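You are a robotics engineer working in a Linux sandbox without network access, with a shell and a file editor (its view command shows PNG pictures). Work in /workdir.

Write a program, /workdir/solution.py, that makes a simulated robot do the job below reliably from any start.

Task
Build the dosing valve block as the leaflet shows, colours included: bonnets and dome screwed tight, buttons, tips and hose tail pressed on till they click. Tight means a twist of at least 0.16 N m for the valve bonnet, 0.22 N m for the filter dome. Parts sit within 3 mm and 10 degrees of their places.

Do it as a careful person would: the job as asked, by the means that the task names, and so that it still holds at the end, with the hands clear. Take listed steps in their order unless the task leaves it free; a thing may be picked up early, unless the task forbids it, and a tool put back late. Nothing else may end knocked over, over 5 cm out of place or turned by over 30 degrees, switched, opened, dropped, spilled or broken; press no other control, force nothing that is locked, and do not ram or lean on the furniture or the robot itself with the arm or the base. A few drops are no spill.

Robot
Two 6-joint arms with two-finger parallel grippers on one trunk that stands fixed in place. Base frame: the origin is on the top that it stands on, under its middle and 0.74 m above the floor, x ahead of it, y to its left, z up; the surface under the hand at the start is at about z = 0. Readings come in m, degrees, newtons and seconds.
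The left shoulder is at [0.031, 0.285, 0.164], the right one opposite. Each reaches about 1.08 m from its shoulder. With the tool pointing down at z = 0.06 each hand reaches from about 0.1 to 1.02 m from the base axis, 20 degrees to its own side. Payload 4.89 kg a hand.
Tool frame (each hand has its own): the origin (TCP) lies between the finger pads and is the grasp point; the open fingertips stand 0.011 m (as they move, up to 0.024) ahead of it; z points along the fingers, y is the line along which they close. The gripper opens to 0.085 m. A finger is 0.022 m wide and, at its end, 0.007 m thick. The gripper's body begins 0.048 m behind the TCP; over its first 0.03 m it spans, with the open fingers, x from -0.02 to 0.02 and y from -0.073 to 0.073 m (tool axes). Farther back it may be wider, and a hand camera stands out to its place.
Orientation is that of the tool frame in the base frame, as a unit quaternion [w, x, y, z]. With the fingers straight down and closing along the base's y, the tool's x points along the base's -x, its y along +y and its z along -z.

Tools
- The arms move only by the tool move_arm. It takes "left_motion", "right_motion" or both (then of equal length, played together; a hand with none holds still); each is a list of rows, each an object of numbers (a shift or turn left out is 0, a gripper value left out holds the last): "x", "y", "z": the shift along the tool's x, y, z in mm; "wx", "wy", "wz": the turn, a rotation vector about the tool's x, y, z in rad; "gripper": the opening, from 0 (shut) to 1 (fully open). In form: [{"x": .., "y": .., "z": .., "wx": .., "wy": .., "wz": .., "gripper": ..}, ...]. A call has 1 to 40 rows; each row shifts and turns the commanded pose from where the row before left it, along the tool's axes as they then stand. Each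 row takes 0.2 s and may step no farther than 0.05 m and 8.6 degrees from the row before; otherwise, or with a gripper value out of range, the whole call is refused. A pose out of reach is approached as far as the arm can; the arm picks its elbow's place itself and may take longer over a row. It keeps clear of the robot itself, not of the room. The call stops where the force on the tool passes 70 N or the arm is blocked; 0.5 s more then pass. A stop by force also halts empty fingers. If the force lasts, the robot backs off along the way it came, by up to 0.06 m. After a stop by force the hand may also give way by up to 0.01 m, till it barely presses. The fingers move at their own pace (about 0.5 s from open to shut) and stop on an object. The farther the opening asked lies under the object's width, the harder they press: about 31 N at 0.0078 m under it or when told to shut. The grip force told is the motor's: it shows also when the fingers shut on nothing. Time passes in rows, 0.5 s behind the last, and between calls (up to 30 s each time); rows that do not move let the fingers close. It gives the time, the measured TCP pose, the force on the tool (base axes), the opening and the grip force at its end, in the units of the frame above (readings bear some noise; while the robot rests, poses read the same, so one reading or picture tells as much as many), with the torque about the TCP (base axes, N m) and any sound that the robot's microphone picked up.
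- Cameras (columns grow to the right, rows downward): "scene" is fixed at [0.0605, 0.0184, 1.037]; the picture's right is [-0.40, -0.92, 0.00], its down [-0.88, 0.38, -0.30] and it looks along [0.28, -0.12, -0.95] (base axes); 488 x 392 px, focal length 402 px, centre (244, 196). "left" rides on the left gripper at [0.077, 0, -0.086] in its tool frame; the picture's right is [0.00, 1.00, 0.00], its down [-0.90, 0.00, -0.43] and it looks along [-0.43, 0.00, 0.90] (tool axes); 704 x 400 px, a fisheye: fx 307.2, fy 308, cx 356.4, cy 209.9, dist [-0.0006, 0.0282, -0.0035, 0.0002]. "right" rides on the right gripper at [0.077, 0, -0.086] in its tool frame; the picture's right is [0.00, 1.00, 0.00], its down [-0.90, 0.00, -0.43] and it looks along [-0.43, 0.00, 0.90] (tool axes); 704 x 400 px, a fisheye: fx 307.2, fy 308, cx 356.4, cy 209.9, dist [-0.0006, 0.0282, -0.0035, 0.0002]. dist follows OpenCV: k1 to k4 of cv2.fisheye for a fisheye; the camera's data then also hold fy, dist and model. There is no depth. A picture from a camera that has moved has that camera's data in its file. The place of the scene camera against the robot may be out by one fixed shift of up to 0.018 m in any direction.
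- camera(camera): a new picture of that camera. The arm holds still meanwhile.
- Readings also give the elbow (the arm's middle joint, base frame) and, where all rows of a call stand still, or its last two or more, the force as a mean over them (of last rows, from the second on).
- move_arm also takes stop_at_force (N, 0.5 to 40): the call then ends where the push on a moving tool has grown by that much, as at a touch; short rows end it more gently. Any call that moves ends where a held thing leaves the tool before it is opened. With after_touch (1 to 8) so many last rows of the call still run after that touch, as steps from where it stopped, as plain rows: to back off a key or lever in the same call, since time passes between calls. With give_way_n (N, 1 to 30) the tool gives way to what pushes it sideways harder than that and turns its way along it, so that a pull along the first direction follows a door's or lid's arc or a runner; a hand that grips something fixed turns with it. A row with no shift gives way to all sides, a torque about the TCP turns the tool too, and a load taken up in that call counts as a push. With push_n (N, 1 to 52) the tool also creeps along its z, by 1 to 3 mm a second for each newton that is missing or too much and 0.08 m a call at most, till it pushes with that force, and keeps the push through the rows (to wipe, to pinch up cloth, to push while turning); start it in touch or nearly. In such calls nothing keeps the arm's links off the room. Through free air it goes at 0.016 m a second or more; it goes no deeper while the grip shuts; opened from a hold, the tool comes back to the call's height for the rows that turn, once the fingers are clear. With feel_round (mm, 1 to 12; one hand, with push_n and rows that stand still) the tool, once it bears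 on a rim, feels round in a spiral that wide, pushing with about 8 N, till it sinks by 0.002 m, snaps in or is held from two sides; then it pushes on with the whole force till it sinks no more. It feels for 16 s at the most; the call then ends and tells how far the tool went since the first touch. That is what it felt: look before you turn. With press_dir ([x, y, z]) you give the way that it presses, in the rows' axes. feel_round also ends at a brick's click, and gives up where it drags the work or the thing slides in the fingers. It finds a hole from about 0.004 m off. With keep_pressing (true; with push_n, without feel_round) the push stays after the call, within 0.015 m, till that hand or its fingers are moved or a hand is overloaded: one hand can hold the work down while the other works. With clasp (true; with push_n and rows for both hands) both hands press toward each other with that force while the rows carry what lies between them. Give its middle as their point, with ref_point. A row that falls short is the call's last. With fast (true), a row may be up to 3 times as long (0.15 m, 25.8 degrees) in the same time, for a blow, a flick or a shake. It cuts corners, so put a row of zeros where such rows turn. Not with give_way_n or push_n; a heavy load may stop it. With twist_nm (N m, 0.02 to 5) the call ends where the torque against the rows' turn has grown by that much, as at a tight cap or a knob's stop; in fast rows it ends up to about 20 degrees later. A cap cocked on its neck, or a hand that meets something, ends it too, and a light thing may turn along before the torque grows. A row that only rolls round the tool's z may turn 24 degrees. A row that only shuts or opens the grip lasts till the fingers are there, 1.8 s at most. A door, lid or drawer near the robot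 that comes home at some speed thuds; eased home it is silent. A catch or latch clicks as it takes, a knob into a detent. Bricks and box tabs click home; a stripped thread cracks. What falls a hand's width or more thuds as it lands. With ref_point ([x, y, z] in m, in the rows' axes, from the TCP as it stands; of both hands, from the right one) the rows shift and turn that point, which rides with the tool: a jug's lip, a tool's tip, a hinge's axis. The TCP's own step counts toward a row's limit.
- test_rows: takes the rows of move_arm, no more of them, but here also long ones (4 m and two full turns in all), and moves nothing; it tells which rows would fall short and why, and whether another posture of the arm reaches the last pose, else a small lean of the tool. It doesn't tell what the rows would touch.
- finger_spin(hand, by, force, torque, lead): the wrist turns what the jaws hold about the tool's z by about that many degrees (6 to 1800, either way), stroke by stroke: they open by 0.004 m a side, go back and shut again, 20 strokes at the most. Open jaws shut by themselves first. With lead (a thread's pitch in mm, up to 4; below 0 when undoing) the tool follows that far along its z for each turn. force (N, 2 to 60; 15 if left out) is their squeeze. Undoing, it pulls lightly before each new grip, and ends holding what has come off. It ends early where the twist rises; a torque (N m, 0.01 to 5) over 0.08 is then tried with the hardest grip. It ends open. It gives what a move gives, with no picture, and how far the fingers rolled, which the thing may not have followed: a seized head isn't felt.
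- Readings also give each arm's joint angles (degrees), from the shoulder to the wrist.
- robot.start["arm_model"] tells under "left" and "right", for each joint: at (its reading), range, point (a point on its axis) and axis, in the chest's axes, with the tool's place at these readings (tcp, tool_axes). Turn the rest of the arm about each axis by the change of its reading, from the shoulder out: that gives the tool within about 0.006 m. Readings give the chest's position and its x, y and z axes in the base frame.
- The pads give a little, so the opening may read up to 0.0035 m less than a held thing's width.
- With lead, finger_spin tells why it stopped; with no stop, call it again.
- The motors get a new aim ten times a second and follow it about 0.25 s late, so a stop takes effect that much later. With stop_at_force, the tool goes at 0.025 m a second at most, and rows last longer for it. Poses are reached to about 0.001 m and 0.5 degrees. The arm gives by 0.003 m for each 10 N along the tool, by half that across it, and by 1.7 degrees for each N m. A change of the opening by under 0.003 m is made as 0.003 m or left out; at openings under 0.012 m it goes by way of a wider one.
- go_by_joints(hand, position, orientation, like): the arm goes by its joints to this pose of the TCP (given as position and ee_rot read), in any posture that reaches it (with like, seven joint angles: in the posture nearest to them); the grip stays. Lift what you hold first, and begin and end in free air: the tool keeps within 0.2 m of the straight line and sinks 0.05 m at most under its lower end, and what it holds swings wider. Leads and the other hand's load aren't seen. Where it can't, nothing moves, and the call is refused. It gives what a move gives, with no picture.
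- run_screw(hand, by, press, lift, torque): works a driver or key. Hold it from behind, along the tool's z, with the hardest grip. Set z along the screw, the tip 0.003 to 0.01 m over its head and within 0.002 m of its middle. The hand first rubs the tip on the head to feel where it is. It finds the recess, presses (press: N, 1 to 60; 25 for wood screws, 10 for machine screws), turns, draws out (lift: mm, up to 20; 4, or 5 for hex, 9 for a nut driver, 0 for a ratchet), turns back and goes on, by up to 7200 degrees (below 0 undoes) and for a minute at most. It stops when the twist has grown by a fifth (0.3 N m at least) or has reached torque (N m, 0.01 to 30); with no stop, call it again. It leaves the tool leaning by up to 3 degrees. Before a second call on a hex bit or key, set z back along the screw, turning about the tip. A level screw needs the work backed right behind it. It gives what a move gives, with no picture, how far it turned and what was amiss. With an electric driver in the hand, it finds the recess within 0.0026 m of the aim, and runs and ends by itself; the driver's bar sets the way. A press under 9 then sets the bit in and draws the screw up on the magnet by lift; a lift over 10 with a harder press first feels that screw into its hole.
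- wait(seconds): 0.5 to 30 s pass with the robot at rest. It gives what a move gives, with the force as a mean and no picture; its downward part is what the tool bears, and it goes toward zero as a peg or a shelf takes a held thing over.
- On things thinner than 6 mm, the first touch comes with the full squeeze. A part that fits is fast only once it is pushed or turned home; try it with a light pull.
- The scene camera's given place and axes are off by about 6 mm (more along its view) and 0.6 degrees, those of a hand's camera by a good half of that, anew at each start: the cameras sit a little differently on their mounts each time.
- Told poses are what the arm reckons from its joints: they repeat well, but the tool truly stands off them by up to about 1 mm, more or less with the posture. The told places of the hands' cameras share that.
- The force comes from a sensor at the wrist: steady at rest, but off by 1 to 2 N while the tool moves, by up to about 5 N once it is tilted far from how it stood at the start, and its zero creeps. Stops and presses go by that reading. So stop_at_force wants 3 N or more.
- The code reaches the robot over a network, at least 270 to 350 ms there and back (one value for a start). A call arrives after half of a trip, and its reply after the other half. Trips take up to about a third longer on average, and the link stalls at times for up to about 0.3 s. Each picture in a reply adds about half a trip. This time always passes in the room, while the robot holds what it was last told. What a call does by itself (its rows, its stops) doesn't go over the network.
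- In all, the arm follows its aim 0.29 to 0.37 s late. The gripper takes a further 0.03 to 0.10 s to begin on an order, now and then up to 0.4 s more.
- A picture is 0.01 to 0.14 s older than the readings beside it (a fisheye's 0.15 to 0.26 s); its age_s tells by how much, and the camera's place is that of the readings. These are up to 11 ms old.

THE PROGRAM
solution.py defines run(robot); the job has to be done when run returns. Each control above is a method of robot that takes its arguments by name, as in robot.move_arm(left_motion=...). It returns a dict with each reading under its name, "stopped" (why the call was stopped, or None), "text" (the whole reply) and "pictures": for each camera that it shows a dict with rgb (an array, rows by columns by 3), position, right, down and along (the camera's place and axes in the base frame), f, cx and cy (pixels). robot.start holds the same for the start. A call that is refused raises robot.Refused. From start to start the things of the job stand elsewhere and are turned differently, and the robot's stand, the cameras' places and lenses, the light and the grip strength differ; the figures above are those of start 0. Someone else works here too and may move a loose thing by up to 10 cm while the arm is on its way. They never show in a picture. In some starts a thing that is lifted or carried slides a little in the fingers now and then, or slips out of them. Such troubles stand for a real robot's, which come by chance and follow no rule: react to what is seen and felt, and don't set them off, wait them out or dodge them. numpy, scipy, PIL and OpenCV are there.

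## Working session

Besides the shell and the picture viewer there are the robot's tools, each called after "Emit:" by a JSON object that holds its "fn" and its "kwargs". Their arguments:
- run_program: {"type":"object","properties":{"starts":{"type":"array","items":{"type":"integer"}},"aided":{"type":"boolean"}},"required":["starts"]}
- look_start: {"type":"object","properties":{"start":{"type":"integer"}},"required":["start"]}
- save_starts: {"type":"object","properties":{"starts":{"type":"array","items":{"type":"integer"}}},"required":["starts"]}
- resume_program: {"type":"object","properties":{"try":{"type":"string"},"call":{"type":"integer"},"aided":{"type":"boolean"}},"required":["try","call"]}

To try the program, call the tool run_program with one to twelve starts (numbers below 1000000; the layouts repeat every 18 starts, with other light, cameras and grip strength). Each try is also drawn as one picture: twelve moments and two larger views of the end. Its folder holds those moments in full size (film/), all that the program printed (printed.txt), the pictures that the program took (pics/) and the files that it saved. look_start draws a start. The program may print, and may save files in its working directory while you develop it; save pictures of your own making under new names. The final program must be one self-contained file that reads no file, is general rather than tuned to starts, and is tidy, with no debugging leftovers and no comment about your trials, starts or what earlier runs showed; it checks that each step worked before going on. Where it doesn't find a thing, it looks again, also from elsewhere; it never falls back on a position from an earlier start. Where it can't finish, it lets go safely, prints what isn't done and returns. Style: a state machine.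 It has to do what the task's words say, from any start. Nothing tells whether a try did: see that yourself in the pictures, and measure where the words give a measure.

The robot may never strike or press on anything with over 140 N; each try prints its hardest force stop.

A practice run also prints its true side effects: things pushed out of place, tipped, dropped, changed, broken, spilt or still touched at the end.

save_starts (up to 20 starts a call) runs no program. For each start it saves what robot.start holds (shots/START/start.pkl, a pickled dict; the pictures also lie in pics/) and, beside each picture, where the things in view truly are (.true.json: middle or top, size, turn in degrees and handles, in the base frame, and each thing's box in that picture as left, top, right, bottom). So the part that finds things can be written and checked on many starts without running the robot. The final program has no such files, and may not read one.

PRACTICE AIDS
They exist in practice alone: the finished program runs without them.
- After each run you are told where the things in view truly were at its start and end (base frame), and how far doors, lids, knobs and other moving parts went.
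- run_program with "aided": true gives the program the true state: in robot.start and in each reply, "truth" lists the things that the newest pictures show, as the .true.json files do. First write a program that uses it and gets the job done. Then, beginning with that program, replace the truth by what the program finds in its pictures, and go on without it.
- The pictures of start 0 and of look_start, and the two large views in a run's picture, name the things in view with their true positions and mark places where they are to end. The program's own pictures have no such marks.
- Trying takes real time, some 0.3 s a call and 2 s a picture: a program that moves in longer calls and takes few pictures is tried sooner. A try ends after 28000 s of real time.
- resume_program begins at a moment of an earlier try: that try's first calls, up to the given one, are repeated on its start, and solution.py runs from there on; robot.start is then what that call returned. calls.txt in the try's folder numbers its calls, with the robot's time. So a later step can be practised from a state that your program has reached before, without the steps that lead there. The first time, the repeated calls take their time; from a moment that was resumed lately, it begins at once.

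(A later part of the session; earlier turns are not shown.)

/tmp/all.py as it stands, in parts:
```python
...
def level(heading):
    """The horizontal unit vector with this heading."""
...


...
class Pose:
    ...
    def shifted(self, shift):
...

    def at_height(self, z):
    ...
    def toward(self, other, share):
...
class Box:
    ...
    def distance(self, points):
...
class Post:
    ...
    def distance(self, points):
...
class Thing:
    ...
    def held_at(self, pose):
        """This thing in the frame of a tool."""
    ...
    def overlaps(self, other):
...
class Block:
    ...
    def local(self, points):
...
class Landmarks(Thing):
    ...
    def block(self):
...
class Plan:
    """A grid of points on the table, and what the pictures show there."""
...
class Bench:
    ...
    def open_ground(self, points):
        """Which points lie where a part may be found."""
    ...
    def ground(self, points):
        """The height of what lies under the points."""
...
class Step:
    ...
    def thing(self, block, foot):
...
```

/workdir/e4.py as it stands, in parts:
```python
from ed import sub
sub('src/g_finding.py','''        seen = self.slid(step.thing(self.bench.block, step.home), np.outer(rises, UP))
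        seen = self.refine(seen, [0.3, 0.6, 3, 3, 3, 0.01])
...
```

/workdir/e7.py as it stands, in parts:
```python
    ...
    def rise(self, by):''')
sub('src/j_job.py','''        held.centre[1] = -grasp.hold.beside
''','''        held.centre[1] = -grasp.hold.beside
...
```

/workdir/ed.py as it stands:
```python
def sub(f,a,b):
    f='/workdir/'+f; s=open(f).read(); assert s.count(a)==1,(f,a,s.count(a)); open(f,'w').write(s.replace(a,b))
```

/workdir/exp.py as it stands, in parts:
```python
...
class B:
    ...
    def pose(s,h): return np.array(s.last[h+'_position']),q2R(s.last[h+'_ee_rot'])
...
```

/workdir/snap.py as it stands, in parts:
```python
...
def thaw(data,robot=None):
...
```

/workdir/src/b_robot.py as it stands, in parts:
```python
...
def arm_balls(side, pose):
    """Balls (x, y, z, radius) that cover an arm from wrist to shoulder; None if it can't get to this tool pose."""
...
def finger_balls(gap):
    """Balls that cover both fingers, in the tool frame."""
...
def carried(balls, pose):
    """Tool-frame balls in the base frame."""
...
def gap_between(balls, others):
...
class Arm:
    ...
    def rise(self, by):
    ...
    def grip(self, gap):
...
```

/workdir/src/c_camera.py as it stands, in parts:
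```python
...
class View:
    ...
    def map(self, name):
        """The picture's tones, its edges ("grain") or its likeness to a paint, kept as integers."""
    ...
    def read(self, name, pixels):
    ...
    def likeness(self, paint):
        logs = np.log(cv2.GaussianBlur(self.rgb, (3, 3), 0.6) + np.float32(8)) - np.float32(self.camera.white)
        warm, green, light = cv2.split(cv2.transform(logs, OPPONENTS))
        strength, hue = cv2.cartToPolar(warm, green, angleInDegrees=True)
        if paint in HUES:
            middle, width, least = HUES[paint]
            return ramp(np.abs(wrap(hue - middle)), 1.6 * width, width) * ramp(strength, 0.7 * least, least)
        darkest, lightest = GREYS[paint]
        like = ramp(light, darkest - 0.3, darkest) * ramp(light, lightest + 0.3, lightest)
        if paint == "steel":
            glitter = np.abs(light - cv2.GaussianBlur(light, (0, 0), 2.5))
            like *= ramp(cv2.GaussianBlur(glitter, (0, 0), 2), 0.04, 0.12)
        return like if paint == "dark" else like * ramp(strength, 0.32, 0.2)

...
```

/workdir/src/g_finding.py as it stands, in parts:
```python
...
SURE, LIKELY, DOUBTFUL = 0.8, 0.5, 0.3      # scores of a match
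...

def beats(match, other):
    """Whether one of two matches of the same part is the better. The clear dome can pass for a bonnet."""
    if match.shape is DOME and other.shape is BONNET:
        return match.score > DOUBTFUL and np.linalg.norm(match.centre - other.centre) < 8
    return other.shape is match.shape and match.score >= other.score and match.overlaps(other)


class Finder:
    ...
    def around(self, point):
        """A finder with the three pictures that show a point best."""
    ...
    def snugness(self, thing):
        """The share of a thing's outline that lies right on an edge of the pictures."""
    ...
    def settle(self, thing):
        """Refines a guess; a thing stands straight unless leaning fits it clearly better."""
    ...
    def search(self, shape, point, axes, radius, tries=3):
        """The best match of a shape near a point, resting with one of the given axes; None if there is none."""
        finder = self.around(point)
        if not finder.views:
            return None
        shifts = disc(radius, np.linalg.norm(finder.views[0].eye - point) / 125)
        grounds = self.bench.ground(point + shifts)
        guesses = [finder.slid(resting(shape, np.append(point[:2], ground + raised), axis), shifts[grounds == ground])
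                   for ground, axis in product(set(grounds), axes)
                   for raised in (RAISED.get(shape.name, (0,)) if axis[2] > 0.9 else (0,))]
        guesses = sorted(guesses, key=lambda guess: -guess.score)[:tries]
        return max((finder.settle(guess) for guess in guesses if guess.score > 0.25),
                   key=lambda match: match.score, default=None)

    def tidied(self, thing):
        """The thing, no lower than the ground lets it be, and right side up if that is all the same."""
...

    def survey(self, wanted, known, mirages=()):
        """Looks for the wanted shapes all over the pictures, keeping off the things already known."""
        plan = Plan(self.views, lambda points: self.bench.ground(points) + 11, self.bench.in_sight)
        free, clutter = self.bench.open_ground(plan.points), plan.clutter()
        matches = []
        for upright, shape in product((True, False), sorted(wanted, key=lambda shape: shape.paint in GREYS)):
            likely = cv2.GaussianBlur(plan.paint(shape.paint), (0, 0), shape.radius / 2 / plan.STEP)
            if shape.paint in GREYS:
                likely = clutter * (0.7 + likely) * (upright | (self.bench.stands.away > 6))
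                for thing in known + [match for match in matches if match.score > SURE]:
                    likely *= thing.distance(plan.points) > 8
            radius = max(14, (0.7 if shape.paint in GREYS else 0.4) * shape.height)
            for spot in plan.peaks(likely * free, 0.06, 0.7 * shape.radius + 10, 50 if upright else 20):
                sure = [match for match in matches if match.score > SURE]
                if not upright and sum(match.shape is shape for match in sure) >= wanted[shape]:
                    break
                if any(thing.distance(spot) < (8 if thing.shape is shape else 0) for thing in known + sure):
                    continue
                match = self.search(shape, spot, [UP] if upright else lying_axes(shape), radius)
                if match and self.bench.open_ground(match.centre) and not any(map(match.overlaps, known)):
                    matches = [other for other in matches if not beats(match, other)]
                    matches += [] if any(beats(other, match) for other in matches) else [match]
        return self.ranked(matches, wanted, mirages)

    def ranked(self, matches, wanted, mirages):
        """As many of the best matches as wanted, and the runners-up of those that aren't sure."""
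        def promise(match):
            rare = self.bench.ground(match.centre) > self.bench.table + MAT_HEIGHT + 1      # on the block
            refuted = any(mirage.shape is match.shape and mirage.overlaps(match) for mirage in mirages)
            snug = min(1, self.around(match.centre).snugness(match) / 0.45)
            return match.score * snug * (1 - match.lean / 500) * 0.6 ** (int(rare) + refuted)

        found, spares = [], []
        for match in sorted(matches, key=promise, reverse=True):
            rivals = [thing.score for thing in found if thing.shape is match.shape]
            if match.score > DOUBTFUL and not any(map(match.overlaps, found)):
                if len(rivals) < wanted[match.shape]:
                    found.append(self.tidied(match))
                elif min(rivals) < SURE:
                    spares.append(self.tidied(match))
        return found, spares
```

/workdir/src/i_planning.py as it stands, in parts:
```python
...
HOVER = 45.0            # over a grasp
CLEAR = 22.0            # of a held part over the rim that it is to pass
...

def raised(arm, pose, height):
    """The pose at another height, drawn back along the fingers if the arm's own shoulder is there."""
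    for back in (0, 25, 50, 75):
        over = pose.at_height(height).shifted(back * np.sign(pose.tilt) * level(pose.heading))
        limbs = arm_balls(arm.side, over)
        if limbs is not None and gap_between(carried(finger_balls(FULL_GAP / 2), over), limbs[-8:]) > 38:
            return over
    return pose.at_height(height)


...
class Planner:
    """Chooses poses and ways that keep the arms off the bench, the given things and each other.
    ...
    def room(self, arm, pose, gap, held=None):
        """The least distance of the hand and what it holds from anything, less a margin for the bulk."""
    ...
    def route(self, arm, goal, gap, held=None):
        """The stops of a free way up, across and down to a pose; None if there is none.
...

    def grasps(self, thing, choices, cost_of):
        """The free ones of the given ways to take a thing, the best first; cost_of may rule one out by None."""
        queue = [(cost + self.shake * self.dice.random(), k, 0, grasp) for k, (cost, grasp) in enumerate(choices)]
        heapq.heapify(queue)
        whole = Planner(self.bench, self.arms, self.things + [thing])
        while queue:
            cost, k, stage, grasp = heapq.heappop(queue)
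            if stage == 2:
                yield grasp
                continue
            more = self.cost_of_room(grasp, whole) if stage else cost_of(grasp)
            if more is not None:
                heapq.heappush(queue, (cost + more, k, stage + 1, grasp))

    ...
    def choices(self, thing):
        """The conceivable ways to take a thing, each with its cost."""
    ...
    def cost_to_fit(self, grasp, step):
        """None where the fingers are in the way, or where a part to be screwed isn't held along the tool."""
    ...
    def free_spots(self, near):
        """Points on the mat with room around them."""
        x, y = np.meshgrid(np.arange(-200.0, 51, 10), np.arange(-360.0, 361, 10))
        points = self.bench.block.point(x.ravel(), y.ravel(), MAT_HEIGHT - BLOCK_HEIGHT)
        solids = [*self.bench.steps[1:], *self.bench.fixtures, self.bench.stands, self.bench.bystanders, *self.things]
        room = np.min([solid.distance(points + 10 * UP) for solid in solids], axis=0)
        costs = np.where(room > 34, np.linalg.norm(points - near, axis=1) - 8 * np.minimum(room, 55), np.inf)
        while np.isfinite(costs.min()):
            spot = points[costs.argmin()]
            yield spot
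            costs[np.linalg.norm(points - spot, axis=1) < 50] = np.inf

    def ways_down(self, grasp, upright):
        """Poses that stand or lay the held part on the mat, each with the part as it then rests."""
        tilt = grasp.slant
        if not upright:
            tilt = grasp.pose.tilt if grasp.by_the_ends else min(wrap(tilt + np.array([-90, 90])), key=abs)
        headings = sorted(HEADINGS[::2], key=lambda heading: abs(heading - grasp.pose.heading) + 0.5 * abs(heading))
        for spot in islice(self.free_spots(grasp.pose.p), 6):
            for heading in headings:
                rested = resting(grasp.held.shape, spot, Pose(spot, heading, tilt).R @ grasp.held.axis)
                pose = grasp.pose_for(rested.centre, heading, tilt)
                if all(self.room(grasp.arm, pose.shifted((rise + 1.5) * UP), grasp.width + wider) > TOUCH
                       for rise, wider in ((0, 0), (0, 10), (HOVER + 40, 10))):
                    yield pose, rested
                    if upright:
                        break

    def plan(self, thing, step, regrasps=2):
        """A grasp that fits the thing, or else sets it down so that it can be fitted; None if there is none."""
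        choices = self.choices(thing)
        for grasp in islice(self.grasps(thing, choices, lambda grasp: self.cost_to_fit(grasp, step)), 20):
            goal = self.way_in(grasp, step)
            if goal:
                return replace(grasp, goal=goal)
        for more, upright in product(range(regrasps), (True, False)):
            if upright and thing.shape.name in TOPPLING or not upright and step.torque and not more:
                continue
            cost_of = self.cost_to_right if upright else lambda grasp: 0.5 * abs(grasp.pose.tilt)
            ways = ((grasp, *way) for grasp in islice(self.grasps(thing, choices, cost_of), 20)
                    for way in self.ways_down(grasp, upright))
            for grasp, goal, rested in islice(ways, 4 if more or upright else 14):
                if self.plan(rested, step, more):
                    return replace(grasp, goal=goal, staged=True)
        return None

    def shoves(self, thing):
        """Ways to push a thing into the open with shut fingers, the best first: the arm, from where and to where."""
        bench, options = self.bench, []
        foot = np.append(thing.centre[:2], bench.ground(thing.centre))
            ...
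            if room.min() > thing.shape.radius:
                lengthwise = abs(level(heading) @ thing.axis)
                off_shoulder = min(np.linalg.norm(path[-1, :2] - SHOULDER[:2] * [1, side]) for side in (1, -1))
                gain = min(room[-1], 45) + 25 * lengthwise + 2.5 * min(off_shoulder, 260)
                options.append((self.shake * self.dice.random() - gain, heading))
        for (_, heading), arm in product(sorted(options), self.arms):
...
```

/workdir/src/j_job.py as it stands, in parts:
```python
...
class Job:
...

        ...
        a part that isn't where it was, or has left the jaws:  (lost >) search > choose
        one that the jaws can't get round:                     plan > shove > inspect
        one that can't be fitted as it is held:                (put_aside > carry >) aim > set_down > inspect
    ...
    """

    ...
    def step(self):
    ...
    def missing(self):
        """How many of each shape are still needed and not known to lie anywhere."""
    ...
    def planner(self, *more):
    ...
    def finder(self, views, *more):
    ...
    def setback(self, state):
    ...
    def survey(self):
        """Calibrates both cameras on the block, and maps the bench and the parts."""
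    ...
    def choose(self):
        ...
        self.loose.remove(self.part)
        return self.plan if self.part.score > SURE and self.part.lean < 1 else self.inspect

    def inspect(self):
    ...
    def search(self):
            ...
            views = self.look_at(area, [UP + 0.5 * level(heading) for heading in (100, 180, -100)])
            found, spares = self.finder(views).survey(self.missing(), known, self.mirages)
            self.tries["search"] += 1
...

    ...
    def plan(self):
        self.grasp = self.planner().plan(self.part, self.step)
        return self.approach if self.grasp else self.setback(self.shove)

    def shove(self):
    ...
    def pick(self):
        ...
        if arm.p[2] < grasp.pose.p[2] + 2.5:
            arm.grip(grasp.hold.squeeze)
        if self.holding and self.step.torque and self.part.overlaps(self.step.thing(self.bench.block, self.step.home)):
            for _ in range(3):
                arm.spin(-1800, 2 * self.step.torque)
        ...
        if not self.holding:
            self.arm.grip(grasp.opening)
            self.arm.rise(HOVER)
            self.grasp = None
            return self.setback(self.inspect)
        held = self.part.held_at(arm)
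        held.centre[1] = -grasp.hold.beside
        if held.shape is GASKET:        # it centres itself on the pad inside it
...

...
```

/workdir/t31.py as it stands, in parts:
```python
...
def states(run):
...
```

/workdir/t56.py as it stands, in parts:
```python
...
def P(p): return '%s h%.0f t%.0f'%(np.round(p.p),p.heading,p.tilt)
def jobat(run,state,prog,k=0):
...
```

```bash
cd /workdir && python - <<'E'
from ed import sub
sub('src/j_job.py','''            arm.grip(grasp.hold.squeeze)
        if self.holding and self.step.torque''','''            arm.grip(grasp.hold.squeeze)
        held = self.part.held_at(arm)
        if self.holding and self.step.torque''')
sub('src/j_job.py','''        held = self.part.held_at(arm)
        held.centre[1]''','''        held.centre[1]''')
sub('src/j_job.py','''            self.arm.grip(grasp.opening)
            self.arm.rise(HOVER)
''','''            arm.grip(grasp.opening)
            arm.rise(HOVER)
''')
# 4 springs
sub('src/c_camera.py','(0, 0), 2), 0.04, 0.12)','(0, 0), 2), 0.03, 0.08)')
sub('src/g_finding.py','''def beats(match, other):''','''def merit(match):
    """A match's score, less for a lean in which a part hardly comes to rest."""
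    return match.score * (0.8 if 20 < match.lean % 180 < 60 else 1)


def beats(match, other):''')
sub('src/g_finding.py','''        guesses = sorted(guesses, key=lambda guess: -guess.score)[:tries]
        return max((finder.settle(guess) for guess in guesses if guess.score > 0.25),
                   key=lambda match: match.score, default=None)
''','''        guesses = sorted(guesses, key=merit, reverse=True)[:tries]
        return max((finder.settle(guess) for guess in guesses if guess.score > 0.25), key=merit, default=None)
''')
sub('src/g_finding.py','''20 < match.lean % 180 < 60''','''0.5 < abs(match.axis[2]) < 0.94''')
sub('src/g_finding.py','''    def survey(self, wanted, known, mirages=()):
        """Looks for the wanted shapes all over the pictures, keeping off the things already known."""
        plan = Plan(self.views, lambda points: self.bench.ground(points) + 11, self.bench.in_sight)
        free, clutter = self.bench.open_ground(plan.points), plan.clutter()
        matches = []
''','''    def survey(self, wanted, known, mirages=(), area=None):
        """Looks for the wanted shapes all over the pictures or in an area, keeping off the things already known.

        Gives as many of the best matches as are wanted, and the runners-up.
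        """
        plan = Plan(self.views, lambda points: self.bench.ground(points) + 11, self.bench.in_sight)
        free, clutter, matches = self.bench.open_ground(plan.points), plan.clutter(), []
        if area:
            free &= area.distance(plan.points) < 50
''')
sub('src/g_finding.py','''not any(map(match.overlaps, known)):
                    matches = ''','''not any(map(match.overlaps, known)):
                    match.score *= self.credit(match, mirages)
                    matches = ''')
s=open('src/g_finding.py').read(); i=s.index('        return self.ranked(matches, wanted, mirages)')
s=s[:i]+'''        found, spares = [], []
        for match in sorted(matches, key=lambda match: match.score * (1 - match.lean / 500), reverse=True):
            if match.score > DOUBTFUL and not any(map(match.overlaps, found)):
                rivals = sum(thing.shape is match.shape for thing in found)
                (found if rivals < wanted[match.shape] else spares).append(self.tidied(match))
        return found, spares

    def credit(self, match, mirages):
        """How far a match can be trusted: less if it fits loosely, lies on the block or has been refuted before."""
        on_block = self.bench.ground(match.centre) > self.bench.table + MAT_HEIGHT + 1
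        refuted = any(mirage.shape is match.shape and mirage.overlaps(match) for mirage in mirages)
        return min(1, self.around(match.centre).snugness(match) / 0.45) * 0.6 ** (int(on_block) + refuted)
'''
open('src/g_finding.py','w').write(s)
sub('src/j_job.py','survey(self.missing(), known, self.mirages)','survey(self.missing(), known, self.mirages, area)')
sub('src/j_job.py','''        return self.plan if self.part.score > SURE and self.part.lean < 1 else self.inspect
''','''        plain = self.part.score > SURE and self.part.lean < 1 and self.part.shape is not SPRING
        return self.plan if plain else self.inspect
''')
E
cat t61.py; cat t40.py | head -30; cat t41.py
```

```text
from t40 import *
def truth(k):
    T={}
    for f in glob.glob(f'/workdir/shots/{k%18}/pics/*.true.json'):
        d=json.load(open(f))
        for t in (d if isinstance(d,list) else d['things']):
            if 'centre' in t: T[(t['name'],tuple(np.round(100*np.array(t['centre']))))]=1000*np.array(t['centre'])
    return T
if __name__=='__main__':
  for run in sys.argv[1:]:
    b,sw,s=first(run); t0=time.time(); found=Finder(b,sw).survey(Counter(st.shape for st in STEPS),[]); T=truth(int(run.split('start')[1]))
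    wrong=[t for t in found if min(np.linalg.norm(t.centre-c) for c in T.values())>9]
    missed=[(k[0],c.round()) for k,c in T.items() if not any(w in k[0] for w in('block','leaflet','mat','ball','shirt')) and min(np.linalg.norm(t.centre-c) for t in found)>9]
    print(run,'%.0fs'%(time.time()-t0),'by%d'%(b.bystanders.distance(b.block.point(-45,535,0)[None])[0]<=0),'weak',[(t.shape.name,round(t.score,2)) for t in found if t.score<.7 and not any(t is w for w in wrong)],'WRONG',[(t.shape.name,t.centre.round().tolist(),round(t.score,2)) for t in wrong],'MISSED',missed,flush=True)
from t31 import *
def first(run):
    cams,vs=loadrun(run); S=states(run); s=[s for s in S if s['bench']][0]
    for h,c in cams.items(): c.__dict__.update(s['cams'][h])
    vs=[v for v in vs if v.n<=s['pic']][-22:]
    for v in vs: v.update()
    b=bench_of(s); sw=vs[:12]; b.find_props(sw); return b,sw,s
if __name__=='__main__':
  for run in sys.argv[1:]:
    b,sw,s=first(run); F=Finder(b,sw); out=[]
    for nm,p in(('domeplace',b.block.point(10,350,-23)),('bonnetplace',b.block.point(-60,-300,-23))):
        for sh in (DOME,BONNET):
            m=F.search(sh,p,[UP],30); out.append('%s:%s'%(sh.name,'-' if not m else '%.2f/%.2f z%.1f'%(m.score,F.around(p).snugness(m),m.at(0)[2]-b.ground(m.centre))))
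        out.append('|')
    print(run,*out,flush=True)
from t31 import *
import re
import functools
setup=functools.lru_cache(1)(setup)
def inspections(run,name):
    cams,V,S=setup(run)
    for s,nx in zip(S,S[1:]):
        if s['state']=='inspect' and s['part'] and SHAPES[s['part'][0]].name==name:
            vs=[V[n] for n in range(s['pic']+1,nx['pic']+1)]; b=bench_of(s)
            scr=[Thing(SHAPES[i],c,a,sc) for i,c,a,sc in s['loose'] if sc>LIKELY]+[t.thing(b.block,t.home) for t in STEPS[:s['progress']]]
            i,c,a,sc=s['part']; yield Finder(b,vs,scr),Thing(SHAPES[i],c,a,sc),nx['part'] and Thing(SHAPES[nx['part'][0]],*nx['part'][1:])
if __name__=='__main__':
  ims=[]
  for run in sys.argv[1:]:
    for F,old,new in inspections(run,'bonnet'):
        if not new or not 25<new.lean<155: continue
        other=F.settle(F.slid(new.flipped(),np.outer(np.arange(-4,4.1,.5),new.axis)))
        print(run,new.centre.round(),'s %.2f snug %.2f | flipped s %.2f snug %.2f'%(new.score,F.snugness(new),other.score,F.snugness(other)))
        if F.snugness(new)<.38: ims+=[crop(v,new.centre,45,3,[new]) for v in F.views]
  grid(ims,6)
```

```bash
cd /workdir && export OMP_NUM_THREADS=1 OPENBLAS_NUM_THREADS=1 && sed -i 's/survey(Counter(st.shape for st in STEPS),\[\]); T=/survey(Counter(st.shape for st in STEPS),[]); found,sp=found; T=/; s/,.MISSED.,missed,flush/,"MISSED",missed,"SPARES",[(t.shape.name,round(t.score,2),min(np.linalg.norm(t.centre-c) for c in T.values())<9) for t in sp],flush/' t61.py && (nohup python t61.py $(ls runs | grep '^025_\|^015_') > o61.txt 2>&1 &) ; python lq.py 025_start67 '== choose purple' 60 'pic ' | cut -c1-190
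```

```text
== choose purple tip (right) 
== inspect purple tip (right) 
#435 r [111.8 -288.1 30.6] F [-1.3 1.4 1.7] g 85.2/0 
#438 r [111.2 -289.2 31.7] F [-1.1 1.5 1.5] g 85.2/0 
#441 r [188.8 -317.8 32.6] F [-3.9 1.7 1.9] g 85.2/0 
 examine purple tip [128.5 -317. 6.9] l91.9 h-166 s1.37 snug 0.53 n3 
== plan purple tip (right) 
 NO PLAN 
== shove purple tip (right)
#444 r [165.2 -322.9 102.6] F [-3.4 0.9 0.1] g 0.0/28 r14 the arm was blocked (arm near the robot's body) stops so far: 1
#445 TEST right hand would fall short: row 3 (row 3: the arm would meet the robot's body; short by 0.006 m and 0.0 degrees; no clear posture reaches the last pose from here; it does with the
#447 r [146.6 -315.9 79.1] F [-2. 1.2 1.3] g 0.0/28 stops so far: 1
#449 r [145.8 -316.2 34.8] F [-2.2 1.2 1.3] g 0.0/28 f4.5 stops so far: 1
#450 r [137.3 -306.9 34.5] F [-2.3 1. 2.7] g 0.0/28 f4.5 r7 TOUCH stops so far: 1
#451 r [136.6 -307.6 79.2] F [-2.2 0.8 1. ] g 0.0/29 stops so far: 1
== inspect purple tip (right)
#453 r [121.9 -285.6 39.7] F [-2.2 -0.2 0.5] g 85.2/0 stops so far: 1
#456 r [122. -285.6 39.7] F [-1.5 -0.3 0.5] g 85.2/0 stops so far: 1
#459 r [183. -310.2 33.1] F [-3.9 1.5 1.6] g 85.2/0 stops so far: 1
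 examine purple tip [125.8 -314.3 7. ] l92.8 h-164 s1.22 snug 0.57 n3 
== plan purple tip (right)
 NO PLAN 
== shove purple tip (right)
#462 r [163.4 -320.3 102.8] F [-3.8 0.9 1. ] g 0.0/28 r14 the arm was blocked (arm near the robot's body) stops so far: 2
#463 TEST right hand would fall short: row 4 (row 4: the arm would meet the robot's body; short by 0.014 m and 0.0 degrees; no clear posture reaches the last pose from here; it does with the
#465 r [136.8 -287.1 74.9] F [-3.3 1. 0.8] g 0.0/29 stops so far: 2
#467 r [136.6 -287.5 30.6] F [-3.1 1.3 1.1] g 0.0/28 f4.5 stops so far: 2
#468 r [143.2 -309.5 29.9] F [-3.6 1.2 1. ] g 0.0/28 f4.5 r10 TOUCH stops so far: 2
#469 r [142.8 -309.2 74.5] F [-2.9 0.6 0.2] g 0.0/28 stops so far: 2
== inspect purple tip (right)
#471 r [148.5 -299.8 61.9] F [-2. 0. 0.2] g 85.2/0 stops so far: 2
#474 r [148.6 -299.7 61.9] F [-2. 0. 0.6] g 85.2/0 stops so far: 2
#477 r [191.3 -330.9 32.4] F [-4.1 1.8 1.6] g 85.2/0 stops so far: 2
 examine purple tip [125.3 -325.9 6.7] l89.8 h178 s1.24 snug 0.60 n3 
== plan purple tip (right)
 NO PLAN 
== shove purple tip (right)
#480 r [171.4 -330.1 103.4] F [-2.9 0.7 0.2] g 0.0/28 r14 the arm was blocked (arm near the robot's body) stops so far: 3
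#482 r [141.5 -300.9 75.3] F [-2.9 0.7 0.7] g 0.0/29 stops so far: 3
#484 r [141.4 -301. 30.3] F [-3.2 0.8 1.1] g 0.0/28 f4.5 stops so far: 3
#485 r [141.1 -317.6 30. ] F [-3.4 0.7 0.4] g 0.0/29 f4.5 r8 TOUCH stops so far: 3
#486 r [140.7 -317.7 74.6] F [-3.5 0.7 0. ] g 0.0/28 stops so far: 3
== inspect purple tip (right)
#488 r [125.3 -305.7 31.3] F [-1.7 0.6 1. ] g 85.2/0 stops so far: 3
#491 r [125.4 -305.3 30.9] F [-2.1 0.4 1.2] g 85.2/0 stops so far: 3
#494 r [185.4 -337.8 31.8] F [-3.6 1.3 1.3] g 85.2/0 stops so far: 3
 examine purple tip [123.1 -334.6 7. ] l93.2 h166 s1.19 snug 0.53 n3 
== plan purple tip (right)
 NO PLAN 
== shove purple tip (right)
#497 r [134.6 -310.5 74.2] F [-3.6 0.9 1. ] g 0.0/28 stops so far: 3
#498 TEST right hand would fall short: row 2 (row 2: the arm would meet the robot's body; short by 0.007 m and 0.0 degrees; no clear posture reaches the last pose from here; it does with the
== inspect purple tip (right)
#500 r [123.6 -301.5 31.9] F [-1.8 0.7 1.2] g 85.2/0 stops so far: 3
#503 r [123.2 -302.1 31.2] F [-1.9 0.5 0.6] g 85.2/0 stops so far: 3
#506 r [183.6 -334.9 32.2] F [-3.5 1.3 1.6] g 85.2/0 stops so far: 3
 examine purple tip [122.5 -334.7 6.7] l89.9 h166 s1.26 snug 0.61 n3 
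== plan purple tip (right)
 NO PLAN 
== shove purple tip (right)
```

```bash
cd /workdir && export OMP_NUM_THREADS=1 OPENBLAS_NUM_THREADS=1 && ls shots/13/pics; python - <<'E'
from t56 import *
job=jobat('025_start67','plan',17,0); th=job.part; pl=job.planner()
print(job.bench.block, th.centre, th.axis, job.bench.block.local(th.centre), job.bench.table)
ch=pl.choices(th)
t=time.time()
gs=list(islice(pl.grasps(th,ch,lambda g:0.5*abs(g.pose.tilt)),200)); print(len(ch),len(gs),time.time()-t,sorted({(g.arm.name,round(g.pose.heading),g.pose.tilt,g.by_the_ends) for g in gs}))
whole=Planner(pl.bench,pl.arms,pl.things+[th])
seen=set()
for c,g in ch:
    key=(g.arm.name,round(g.pose.heading),g.pose.tilt,g.by_the_ends)
    if key in seen or g.opening-g.width>8: continue
    seen.add(key)
    r=[whole.room(g.arm,g.pose.shifted(x*UP),g.opening) for x in (0,15,45)]
    if max(r)>-50: print(key,g.pose.p.round(1),np.round(r,1),'slant %.0f'%g.slant, 'raised %.1f'%pl.room(g.arm,raised(g.arm,g.pose,190),g.opening))
E
ls runs/025_start67/film | head -20
```

```text
000_left.json
000_left.png
000_left.true.json
000_right.json
000_right.png
000_right.true.json
000_scene.json
000_scene.png
000_scene.true.json
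calls 442 pic 87
Block(origin=array([374.87, -95.47,  42.96]), heading=0.22906983385774984) [ 128.54 -316.98    6.88] [-0.97 -0.25 -0.03] [-247.22 -220.53  -36.08] -0.043187660994689736
3460 22 1.0365397930145264 [('right', 14, 50, np.False_), ('right', 14, 55, np.False_), ('right', 14, 60, np.False_)]
('left', -166, -60, np.False_) [ 146.5 -312.4   22.5] [-28.4 -20.4 -13.7] slant -152 raised -71.4
('left', -166, -55, np.False_) [ 143.6 -313.1   23.7] [-23.2 -19.2 -25. ] slant -147 raised -72.7
('left', -166, -50, np.False_) [ 142.6 -313.4   24.8] [-23.5 -30.3 -34.3] slant -142 raised -73.7
('left', -166, -45, np.False_) [ 141.4 -313.7   25.7] [-34.6 -41.5 -43.6] slant -137 raised -74.1
('left', -166, -40, np.False_) [ 140.1 -314.    26.4] [-45.4 -52.8 -52.7] slant -132 raised -73.6
('right', -166, -25, np.False_) [ 139.6 -314.2   27.5] [ -inf -18.4 -16.3] slant -117 raised -17.6
('right', -166, -20, np.False_) [ 139.9 -314.1   27.5] [ -inf  -inf -28.6] slant -112 raised 34.1
('right', -166, -15, np.False_) [ 142.1 -313.5   27.3] [ -inf  -inf -39.9] slant -107 raised 34.9
('right', 14, 25, np.False_) [ 139.6 -314.2   27.5] [ -inf -56.4 -45.7] slant 117 raised 34.9
('right', 14, 30, np.False_) [ 139.2 -314.3   27.3] [-42.4 -43.8 -33.8] slant 122 raised 35.4
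('right', 14, 35, np.False_) [ 140.7 -313.9   27. ] [-28.7 -29.3 -20.5] slant 127 raised 37.7
('right', 14, 40, np.False_) [ 140.1 -314.    26.4] [-17.  -17.4  -9.6] slant 132 raised 37.7
('right', 14, 45, np.False_) [ 141.4 -313.7   25.7] [-3.3 -3.7  2.9] slant 137 raised 39.6
('right', 14, 50, np.False_) [ 142.6 -313.4   24.8] [-0.4  6.9 15. ] slant 142 raised 41.5
('right', 14, 55, np.False_) [ 143.6 -313.1   23.7] [-0.7  6.9 24.7] slant 147 raised 43.2
('left', 14, 55, np.False_) [ 143.6 -313.1   23.7] [-52.5 -54.9 -43.9] slant 147 raised -72.7
('right', 14, 60, np.False_) [ 146.5 -312.4   22.5] [-2.5  6.9 26.8] slant 152 raised 46.9
('left', 14, 60, np.False_) [ 146.5 -312.4   22.5] [-38.5 -41.4 -34.6] slant 152 raised -71.4
('right', 14, 65, np.False_) [ 147.3 -312.2   21.1] [-5.5 -0.2  8.6] slant 157 raised 48.6
('left', 14, 65, np.False_) [ 147.3 -312.2   21.1] [-26.2 -29.7 -26.2] slant 157 raised -70.1
('right', 14, 70, np.False_) [ 148.  -312.    19.5] [-16.8  -9.3  -1.6] slant 162 raised 46.6
('left', 14, 70, np.False_) [ 148.  -312.    19.5] [-16.8 -18.  -17.4] slant 162 raised -68.4
('right', -76, -30, np.True_) [ 126.3 -308.3   26.6] [-inf -inf  2.8] slant 150 raised 33.6
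('right', 104, 30, np.True_) [ 126.3 -308.3   26.6] [-inf -inf  2.8] slant -150 raised 33.6
00_0s.png
01_35s.png
02_78s.png
03_140s.png
04_202s.png
05_285s.png
06_446s.png
07_772s.png
08_1066s.png
09_1271s.png
10_1487s.png
11_1664s.png
```

View /workdir/shots/13/pics/000_scene.png

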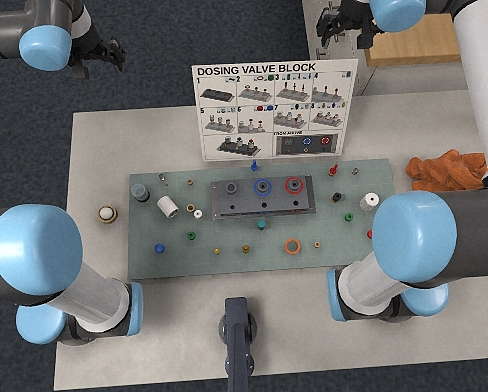

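```bash
cd /workdir && export OMP_NUM_THREADS=1 OPENBLAS_NUM_THREADS=1 && python - <<'E'
from t56 import *
job=jobat('025_start67','plan',17,0); th=job.part; pl=job.planner()
ch=pl.choices(th)
gs=list(islice(pl.grasps(th,ch,lambda g:0.5*abs(g.pose.tilt)),20))
for g in gs[:20:4]:
    print('G',P(g.pose),'slant %.0f'%g.slant,g.held.centre.round(1),g.opening)
    for pose,rested in islice(pl.ways_down(g,False),16):
        gg=pl.plan(rested,job.step,0); print('   ',P(pose),rested.centre.round(),rested.axis.round(2),gg and (gg.arm.name,P(gg.pose)))
    break
print([s.round() for s in islice(pl.free_spots(gs[0].pose.p),8)])
E
cat o61.txt
```

```text
calls 442 pic 87
G [ 139. -314.   25.] h14 t50 slant 142 [-6.9 -0.  19.4] 25.4
    [ 187. -316.   33.] h0 t52 [ 176. -316.   16.] [-1.  0.  0.] None
    [ 181. -307.   33.] h60 t52 [ 176. -316.   16.] [-0.5  -0.87  0.  ] None
    [ 176. -305.   33.] h90 t52 [ 176. -316.   16.] [-0. -1.  0.] None
    [ 170. -307.   33.] h120 t52 [ 176. -316.   16.] [ 0.5  -0.87  0.  ] None
    [ 197. -366.   33.] h0 t52 [ 186. -366.   16.] [-1.  0.  0.] None
    [ 196. -361.   33.] h30 t52 [ 186. -366.   16.] [-0.87 -0.5   0.  ] None
    [ 191. -357.   33.] h60 t52 [ 186. -366.   16.] [-0.5  -0.87  0.  ] None
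    [ 186. -355.   33.] h90 t52 [ 186. -366.   16.] [-0. -1.  0.] None
    [ 237. -306.   33.] h0 t52 [ 226. -306.   16.] [-1.  0.  0.] None
    [ 235. -312.   33.] h-30 t52 [ 226. -306.   16.] [-0.87  0.5   0.  ] None
    [ 226. -295.   33.] h90 t52 [ 226. -306.   16.] [-0. -1.  0.] None
    [ 220. -296.   33.] h120 t52 [ 226. -306.   16.] [ 0.5  -0.87  0.  ] None
    [ 247. -356.   33.] h0 t52 [ 236. -356.   16.] [-1.  0.  0.] None
    [ 245. -350.   33.] h30 t52 [ 236. -356.   16.] [-0.87 -0.5   0.  ] None
    [ 245. -362.   33.] h-30 t52 [ 236. -356.   16.] [-0.87  0.5   0.  ] None
    [ 236. -345.   33.] h90 t52 [ 236. -356.   16.] [-0. -1.  0.] None
[array([ 176., -316.,    9.]), array([ 186., -366.,    9.]), array([ 226., -306.,    9.]), array([ 236., -356.,    9.]), array([ 196., -416.,    9.]), array([ 276., -326.,    9.]), array([ 246., -406.,    9.]), array([ 175., -176.,    9.])]
015_start36 18s by0 weak [] WRONG [('dome', [434.0, 255.0, 37.0], 1.22), ('hose tail', [255.0, -35.0, 32.0], 0.75)] MISSED [] SPARES [('spring', 0.76, np.False_)]
```

```bash
cd /workdir && export OMP_NUM_THREADS=1 OPENBLAS_NUM_THREADS=1 && python - <<'E'
from ed import sub
sub('src/i_planning.py','''        costs = np.where(room > 34, np.linalg.norm(points - near, axis=1) - 8 * np.minimum(room, 55), np.inf)
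''','''        costs = np.linalg.norm(points - near, axis=1) - 8 * np.minimum(room, 55) - 3 * elbow_room(points)
        costs[room < 34] = np.inf
''')
sub('src/i_planning.py','''                off_shoulder = min(np.linalg.norm(path[-1, :2] - SHOULDER[:2] * [1, side]) for side in (1, -1))
                gain = min(room[-1], 45) + 25 * lengthwise + 2.5 * min(off_shoulder, 260)
''','''                gain = min(room[-1], 45) + 25 * lengthwise + 2.5 * elbow_room(path[-1])
''')
sub('src/i_planning.py','''def raised(arm, pose, height):''','''def elbow_room(points):
    """How far points lie from the nearer shoulder, up to the distance at which it is no longer in the way."""
    return np.minimum(np.hypot(points[..., 0] - SHOULDER[0], -abs(points[..., 1]) - SHOULDER[1]), 320)


def raised(arm, pose, height):''')
E
python - <<'E'
from t56 import *
job=jobat('025_start67','plan',17,0); th=job.part; pl=job.planner()
ch=pl.choices(th)
gs=list(islice(pl.grasps(th,ch,lambda g:0.5*abs(g.pose.tilt)),20))
print([s.round() for s in islice(pl.free_spots(gs[0].pose.p),8)])
for g in gs[:20:4]:
    print('G',P(g.pose),'slant %.0f'%g.slant,g.held.centre.round(1),g.opening)
    for pose,rested in islice(pl.ways_down(g,False),20):
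        t=time.time(); gg=pl.plan(rested,job.step,0); print('   ',P(pose),rested.centre.round(),rested.axis.round(2),gg and (gg.arm.name,P(gg.pose),P(gg.goal)),'%.1f'%(time.time()-t))
    break
E
cat o61.txt
```

```text
calls 442 pic 87
[array([ 225., -146.,    9.]), array([ 175., -116.,    9.]), array([235., -96.,   9.]), array([ 356., -356.,    9.]), array([ 376., -425.,    9.]), array([ 175., -166.,    9.]), array([ 416., -455.,    9.]), array([ 245., -196.,    9.])]
G [ 139. -314.   25.] h14 t50 slant 142 [-6.9 -0.  19.4] 25.4
    [ 225. -135.   33.] h90 t52 [ 225. -146.   16.] [-0. -1.  0.] None 0.4
    [ 185. -111.   33.] h30 t52 [ 175. -116.   16.] [-0.87 -0.5   0.  ] None 0.5
    [ 180. -107.   33.] h60 t52 [ 175. -116.   16.] [-0.5  -0.87  0.  ] None 0.4
    [ 175. -105.   33.] h90 t52 [ 175. -116.   16.] [-0. -1.  0.] None 0.4
    [235. -85.  33.] h90 t52 [235. -96.  16.] [-0. -1.  0.] None 0.4
    [ 365. -361.   33.] h-30 t52 [ 356. -356.   16.] [-0.87  0.5   0.  ] None 0.6
    [ 361. -346.   33.] h60 t52 [ 356. -356.   16.] [-0.5  -0.87  0.  ] None 0.3
    [ 361. -365.   33.] h-60 t52 [ 356. -356.   16.] [-0.5   0.87  0.  ] ('right', '[ 350. -345.   33.] h120 t55', '[ 307. -181.   85.] h-15 t-35') 0.2
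    [ 350. -346.   33.] h120 t52 [ 356. -356.   16.] [ 0.5  -0.87  0.  ] ('right', '[ 362. -367.   34.] h-60 t50', '[ 306. -181.   86.] h-15 t-40') 0.2
    [ 387. -425.   33.] h0 t52 [ 376. -425.   16.] [-1.  0.  0.] None 0.5
    [ 382. -416.   33.] h60 t52 [ 376. -425.   16.] [-0.5  -0.87  0.  ] None 0.4
    [ 376. -414.   33.] h90 t52 [ 376. -425.   16.] [-0. -1.  0.] None 0.4
    [ 185. -172.   33.] h-30 t52 [ 175. -166.   16.] [-0.87  0.5   0.  ] None 0.5
    [ 181. -157.   33.] h60 t52 [ 175. -166.   16.] [-0.5  -0.87  0.  ] None 0.4
    [ 175. -155.   33.] h90 t52 [ 175. -166.   16.] [-0. -1.  0.] None 0.4
015_start36 18s by0 weak [] WRONG [('dome', [434.0, 255.0, 37.0], 1.22), ('hose tail', [255.0, -35.0, 32.0], 0.75)] MISSED [] SPARES [('spring', 0.76, np.False_)]
015_start38 19s by0 weak [] WRONG [('dome', [435.0, 254.0, 37.0], 1.11), ('tip', [335.0, -334.0, 24.0], 0.83), ('hose tail', [254.0, -36.0, 33.0], 0.7)] MISSED [('purple metering tip', array([ 334., -341.,   16.]))] SPARES [('spring', 0.76, np.False_)]
015_start40 16s by0 weak [('bonnet', np.float64(0.57))] WRONG [('hose tail', [254.0, 65.0, 33.0], 1.25), ('dome', [434.0, 355.0, 37.0], 1.02)] MISSED [] SPARES []
```

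```bash
cd /workdir && export OMP_NUM_THREADS=1 OPENBLAS_NUM_THREADS=1 && python - <<'E'
from t56 import *
import glob
for run in sorted(os.listdir('runs')):
    if run[:3] not in('015','025','024','023','022','021','020','019','018','017','016'): continue
    try: S=states(run); job=thaw(S[-1]['job'])
    except Exception as e: continue
    for a in job.arms:
        for b in a.barred[:8]:
            l=arm_balls(a.side,b)
            if l is None: print(run,a.name,P(b),'None'); continue
            print(run,a.name,P(b),*['%.0f'%gap_between(carried(x,b),l[-8:]) for x in(finger_balls(0),finger_balls(85),HAND_BODY)], 'limbs %.0f'%gap_between(l[:8],l[-8:]))
E
cat o61.txt | cut -c1-330
```

```text
015_start42 right [ 228. -300.   78.] h60 t0 59 34 29 limbs 33
015_start46 left [ 230. -165.   56.] h52 t0 459 432 405 limbs 285
015_start46 left [ 232. -166.   56.] h90 t0 471 455 406 limbs 286
015_start46 left [ 232. -166.   56.] h90 t0 471 455 406 limbs 286
015_start46 left [ 232. -166.   56.] h90 t0 471 455 406 limbs 286
015_start49 right [ 149. -319.   32.] h0 t62 76 78 43 limbs 109
015_start49 right [ 112. -327.   71.] h60 t50 46 39 35 limbs 94
015_start49 right [  44. -281.  246.] h120 t28 66 53 103 limbs 183
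015_start49 right [  81. -292.  246.] h80 t39 53 50 101 limbs 198
015_start49 right [ 117. -302.  246.] h40 t51 44 38 99 limbs 206
015_start49 right [ 154. -313.  246.] h0 t62 19 29 86 limbs 207
015_start49 right [ 154. -313.   49.] h0 t62 67 68 49 limbs 119
015_start49 right [  60. -282.  246.] h60 t45 42 41 103 limbs 204
015_start49 left [ 139. -314.  360.] h15 t60 479 454 459 limbs 447
015_start49 left [ 139. -314.   67.] h15 t60 485 459 456 limbs 376
025_start60 right [ 224. -314.  180.] h-43 t19 32 22 59 limbs 140
025_start60 right [ 228. -310.  180.] h-81 t2 46 22 46 limbs 118
025_start60 right [ 231. -306.  180.] h-120 t-14 97 74 95 limbs 140
025_start67 right [ 144. -325.   79.] h60 t50 63 50 61 limbs 111
025_start67 right [ 133. -322.   75.] h90 t50 58 46 50 limbs 87
025_start67 right [ 144. -343.   30.] h30 t50 75 68 31 limbs 80
015_start36 18s by0 weak [] WRONG [('dome', [434.0, 255.0, 37.0], 1.22), ('hose tail', [255.0, -35.0, 32.0], 0.75)] MISSED [] SPARES [('spring', 0.76, np.False_)]
015_start38 19s by0 weak [] WRONG [('dome', [435.0, 254.0, 37.0], 1.11), ('tip', [335.0, -334.0, 24.0], 0.83), ('hose tail', [254.0, -36.0, 33.0], 0.7)] MISSED [('purple metering tip', array([ 334., -341.,   16.]))] SPARES [('spring', 0.76, np.False_)]
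015_start40 16s by0 weak [('bonnet', np.float64(0.57))] WRONG [('hose tail', [254.0, 65.0, 33.0], 1.25), ('dome', [434.0, 355.0, 37.0], 1.02)] MISSED [] SPARES []
015_start41 20s by0 weak [] WRONG [('dome', [436.0, 255.0, 38.0], 1.26), ('hose tail', [255.0, -34.0, 33.0], 0.68)] MISSED [] SPARES [('spring', 0.72, np.False_)]
015_start42 15s by0 weak [] WRONG [('dome', [435.0, 255.0, 37.0], 1.0), ('hose tail', [254.0, -35.0, 33.0], 0.91)] MISSED [] SPARES [('spring', 0.88, np.False_), ('spring', np.float64(0.33), np.False_)]
```

```bash
cd /workdir && export OMP_NUM_THREADS=1 OPENBLAS_NUM_THREADS=1 && python - <<'E'
from ed import sub
sub('src/i_planning.py','''    """The pose at another height, drawn back along the fingers if the arm's own shoulder is there."""
    for back in (0, 25, 50, 75):
        over = pose.at_height(height).shifted(back * np.sign(pose.tilt) * level(pose.heading))
        limbs = arm_balls(arm.side, over)
        if limbs is not None and gap_between(carried(finger_balls(FULL_GAP / 2), over), limbs[-8:]) > 38:
            return over
    return pose.at_height(height)
''','''    """The pose at another height, drawn back along the fingers if the arm's own shoulder is in the way."""
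    def passes(between):
        limbs, fingers = arm_balls(arm.side, between), np.vstack([finger_balls(0), finger_balls(FULL_GAP)])
        return limbs is not None and gap_between(carried(fingers, between), limbs[-8:]) > 40

    overs = [pose.at_height(height).shifted(back * np.sign(pose.tilt) * level(pose.heading))
             for back in (0, 25, 50, 75)]
    return next((over for over in overs if all(passes(pose.toward(over, share)) for share in (1, 0.6))), overs[0])
''')
sub('src/i_planning.py','''        for spot in islice(self.free_spots(grasp.pose.p), 6):''','''        for spot in islice(self.free_spots(grasp.pose.p), 10):''')
sub('src/i_planning.py','''    def plan(self, thing, step, regrasps=2):
        """A grasp that fits the thing, or else sets it down so that it can be fitted; None if there is none."""
        choices = self.choices(thing)
        for grasp in islice(self.grasps(thing, choices, lambda grasp: self.cost_to_fit(grasp, step)), 20):
''','''    def stagings(self, thing, upright):
        """Grasps that stand or lay a thing on the mat, each with the thing as it then rests."""
        cost_of = self.cost_to_right if upright else lambda grasp: 0.5 * abs(grasp.pose.tilt)
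        offered = set()
        for grasp in islice(self.grasps(thing, cost_of), 20):
            for goal, rested in self.ways_down(grasp, upright):
                key = (*np.round(rested.centre[:2] / 20), *np.round(3 * rested.axis))
                if key not in offered:
                    offered.add(key)
                    yield replace(grasp, goal=goal, staged=True), rested

    def plan(self, thing, step, regrasps=2):
        """A grasp that fits the thing, or else sets it down so that it can be fitted; None if there is none."""
        for grasp in islice(self.grasps(thing, lambda grasp: self.cost_to_fit(grasp, step)), 20):
''')
sub('src/i_planning.py','''            cost_of = self.cost_to_right if upright else lambda grasp: 0.5 * abs(grasp.pose.tilt)
            ways = ((grasp, *way) for grasp in islice(self.grasps(thing, choices, cost_of), 20)
                    for way in self.ways_down(grasp, upright))
            for grasp, goal, rested in islice(ways, 4 if more or upright else 14):
                if self.plan(rested, step, more):
                    return replace(grasp, goal=goal, staged=True)
''','''            for grasp, rested in islice(self.stagings(thing, upright), 5 if more or upright else 40):
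                if self.plan(rested, step, more):
                    return grasp
''')
sub('src/i_planning.py','''    def grasps(self, thing, choices, cost_of):
        """The free ones of the given ways to take a thing, the best first; cost_of may rule one out by None."""
        queue = [(cost + self.shake * self.dice.random(), k, 0, grasp) for k, (cost, grasp) in enumerate(choices)]
''','''    def grasps(self, thing, cost_of):
        """The free ways to take a thing, the best first; cost_of may rule one out by None."""
        queue = [(cost + self.shake * self.dice.random(), k, 0, grasp)
                 for k, (cost, grasp) in enumerate(self.choices(thing))]
''')
sub('src/j_job.py','''        self.grasp = self.planner().plan(self.part, self.step)
        return self.approach if self.grasp else self.setback(self.shove)
''','''        if self.part.shape is not self.step.shape:      # it was only in the way
            self.loose.append(self.part)
            return self.choose
        self.grasp = self.planner().plan(self.part, self.step)
        return self.approach if self.grasp else self.setback(self.clear)

    def clear(self):
        """Takes a neighbour away, if it is the parts around that keep the jaws off this one."""
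        part = self.part
        if Planner(self.bench, self.arms, self.fitted).plan(part, self.step, regrasps=1):
            for other in sorted(self.loose, key=lambda thing: thing.distance(part.centre))[:3]:
                rest = [part, *(thing for thing in self.loose if thing is not other)]
                upright = other.lean < 10 and other.shape.name not in TOPPLING
                for grasp, _ in Planner(self.bench, self.arms, rest + self.fitted).stagings(other, upright):
                    self.loose, self.part, self.grasp = rest, other, grasp
                    return self.approach
        return self.shove
''')
sub('src/j_job.py','''plan > shove > inspect''','''plan > clear > approach or shove > inspect''')
E
python - <<'E'
from t56 import *
job=jobat('025_start67','plan',17,0); th=job.part; pl=job.planner()
t=time.time(); g=pl.plan(th,job.step); print(g and (g.arm.name,P(g.pose),P(g.goal),g.staged),'%.1f'%(time.time()-t))
r=job.planner(th).route(g.arm,g.pose.shifted(HOVER*UP),g.opening); print(r and [P(p) for p in r])
g.arm.pose=g.pose.shifted(HOVER*UP); g.arm.gap=g.width
r=job.planner().route(g.arm,g.goal.shifted(CLEAR*UP),g.width,g.held); print(r and [P(p) for p in r])
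E
python sm.py 025_start85 | head -30 | cut -c1-200
```

```text
calls 442 pic 87
('right', '[ 139. -314.   25.] h14 t50', '[ 361. -365.   33.] h-60 t52', True) 3.5
['[ 189. -318.  116.] h0 t62', '[ 187. -302.  116.] h14 t50', '[ 139. -314.   70.] h14 t50']
['[ 187. -302.  129.] h14 t50', '[ 361. -365.  129.] h-60 t52', '[ 361. -365.   55.] h-60 t52']
===== 025_start85
#51 gasket (left) : PLAN right [220.2 -160.7 43.] h-75 t0.0 open 21 > [374.3 12. 87.2] h0 t0.0 APPR follow [204.2 -164.3 19.8] l0.0 h-110 s1.34 d[0.1 0.8 -0.] snug 0.58 PICK INSP examine [205.9 -164.2
#195 spring (right) : INSP examine CHOO SEAR survey steel spring [303.8 71.2 19.2] l1.0 h110 s1.82 CHOO INSP examine [333. 68.5 18.8] l73.0 h162 s0.14 snug 0.32 n2 cpu2.2 CHOO SEAR survey steel spring
```

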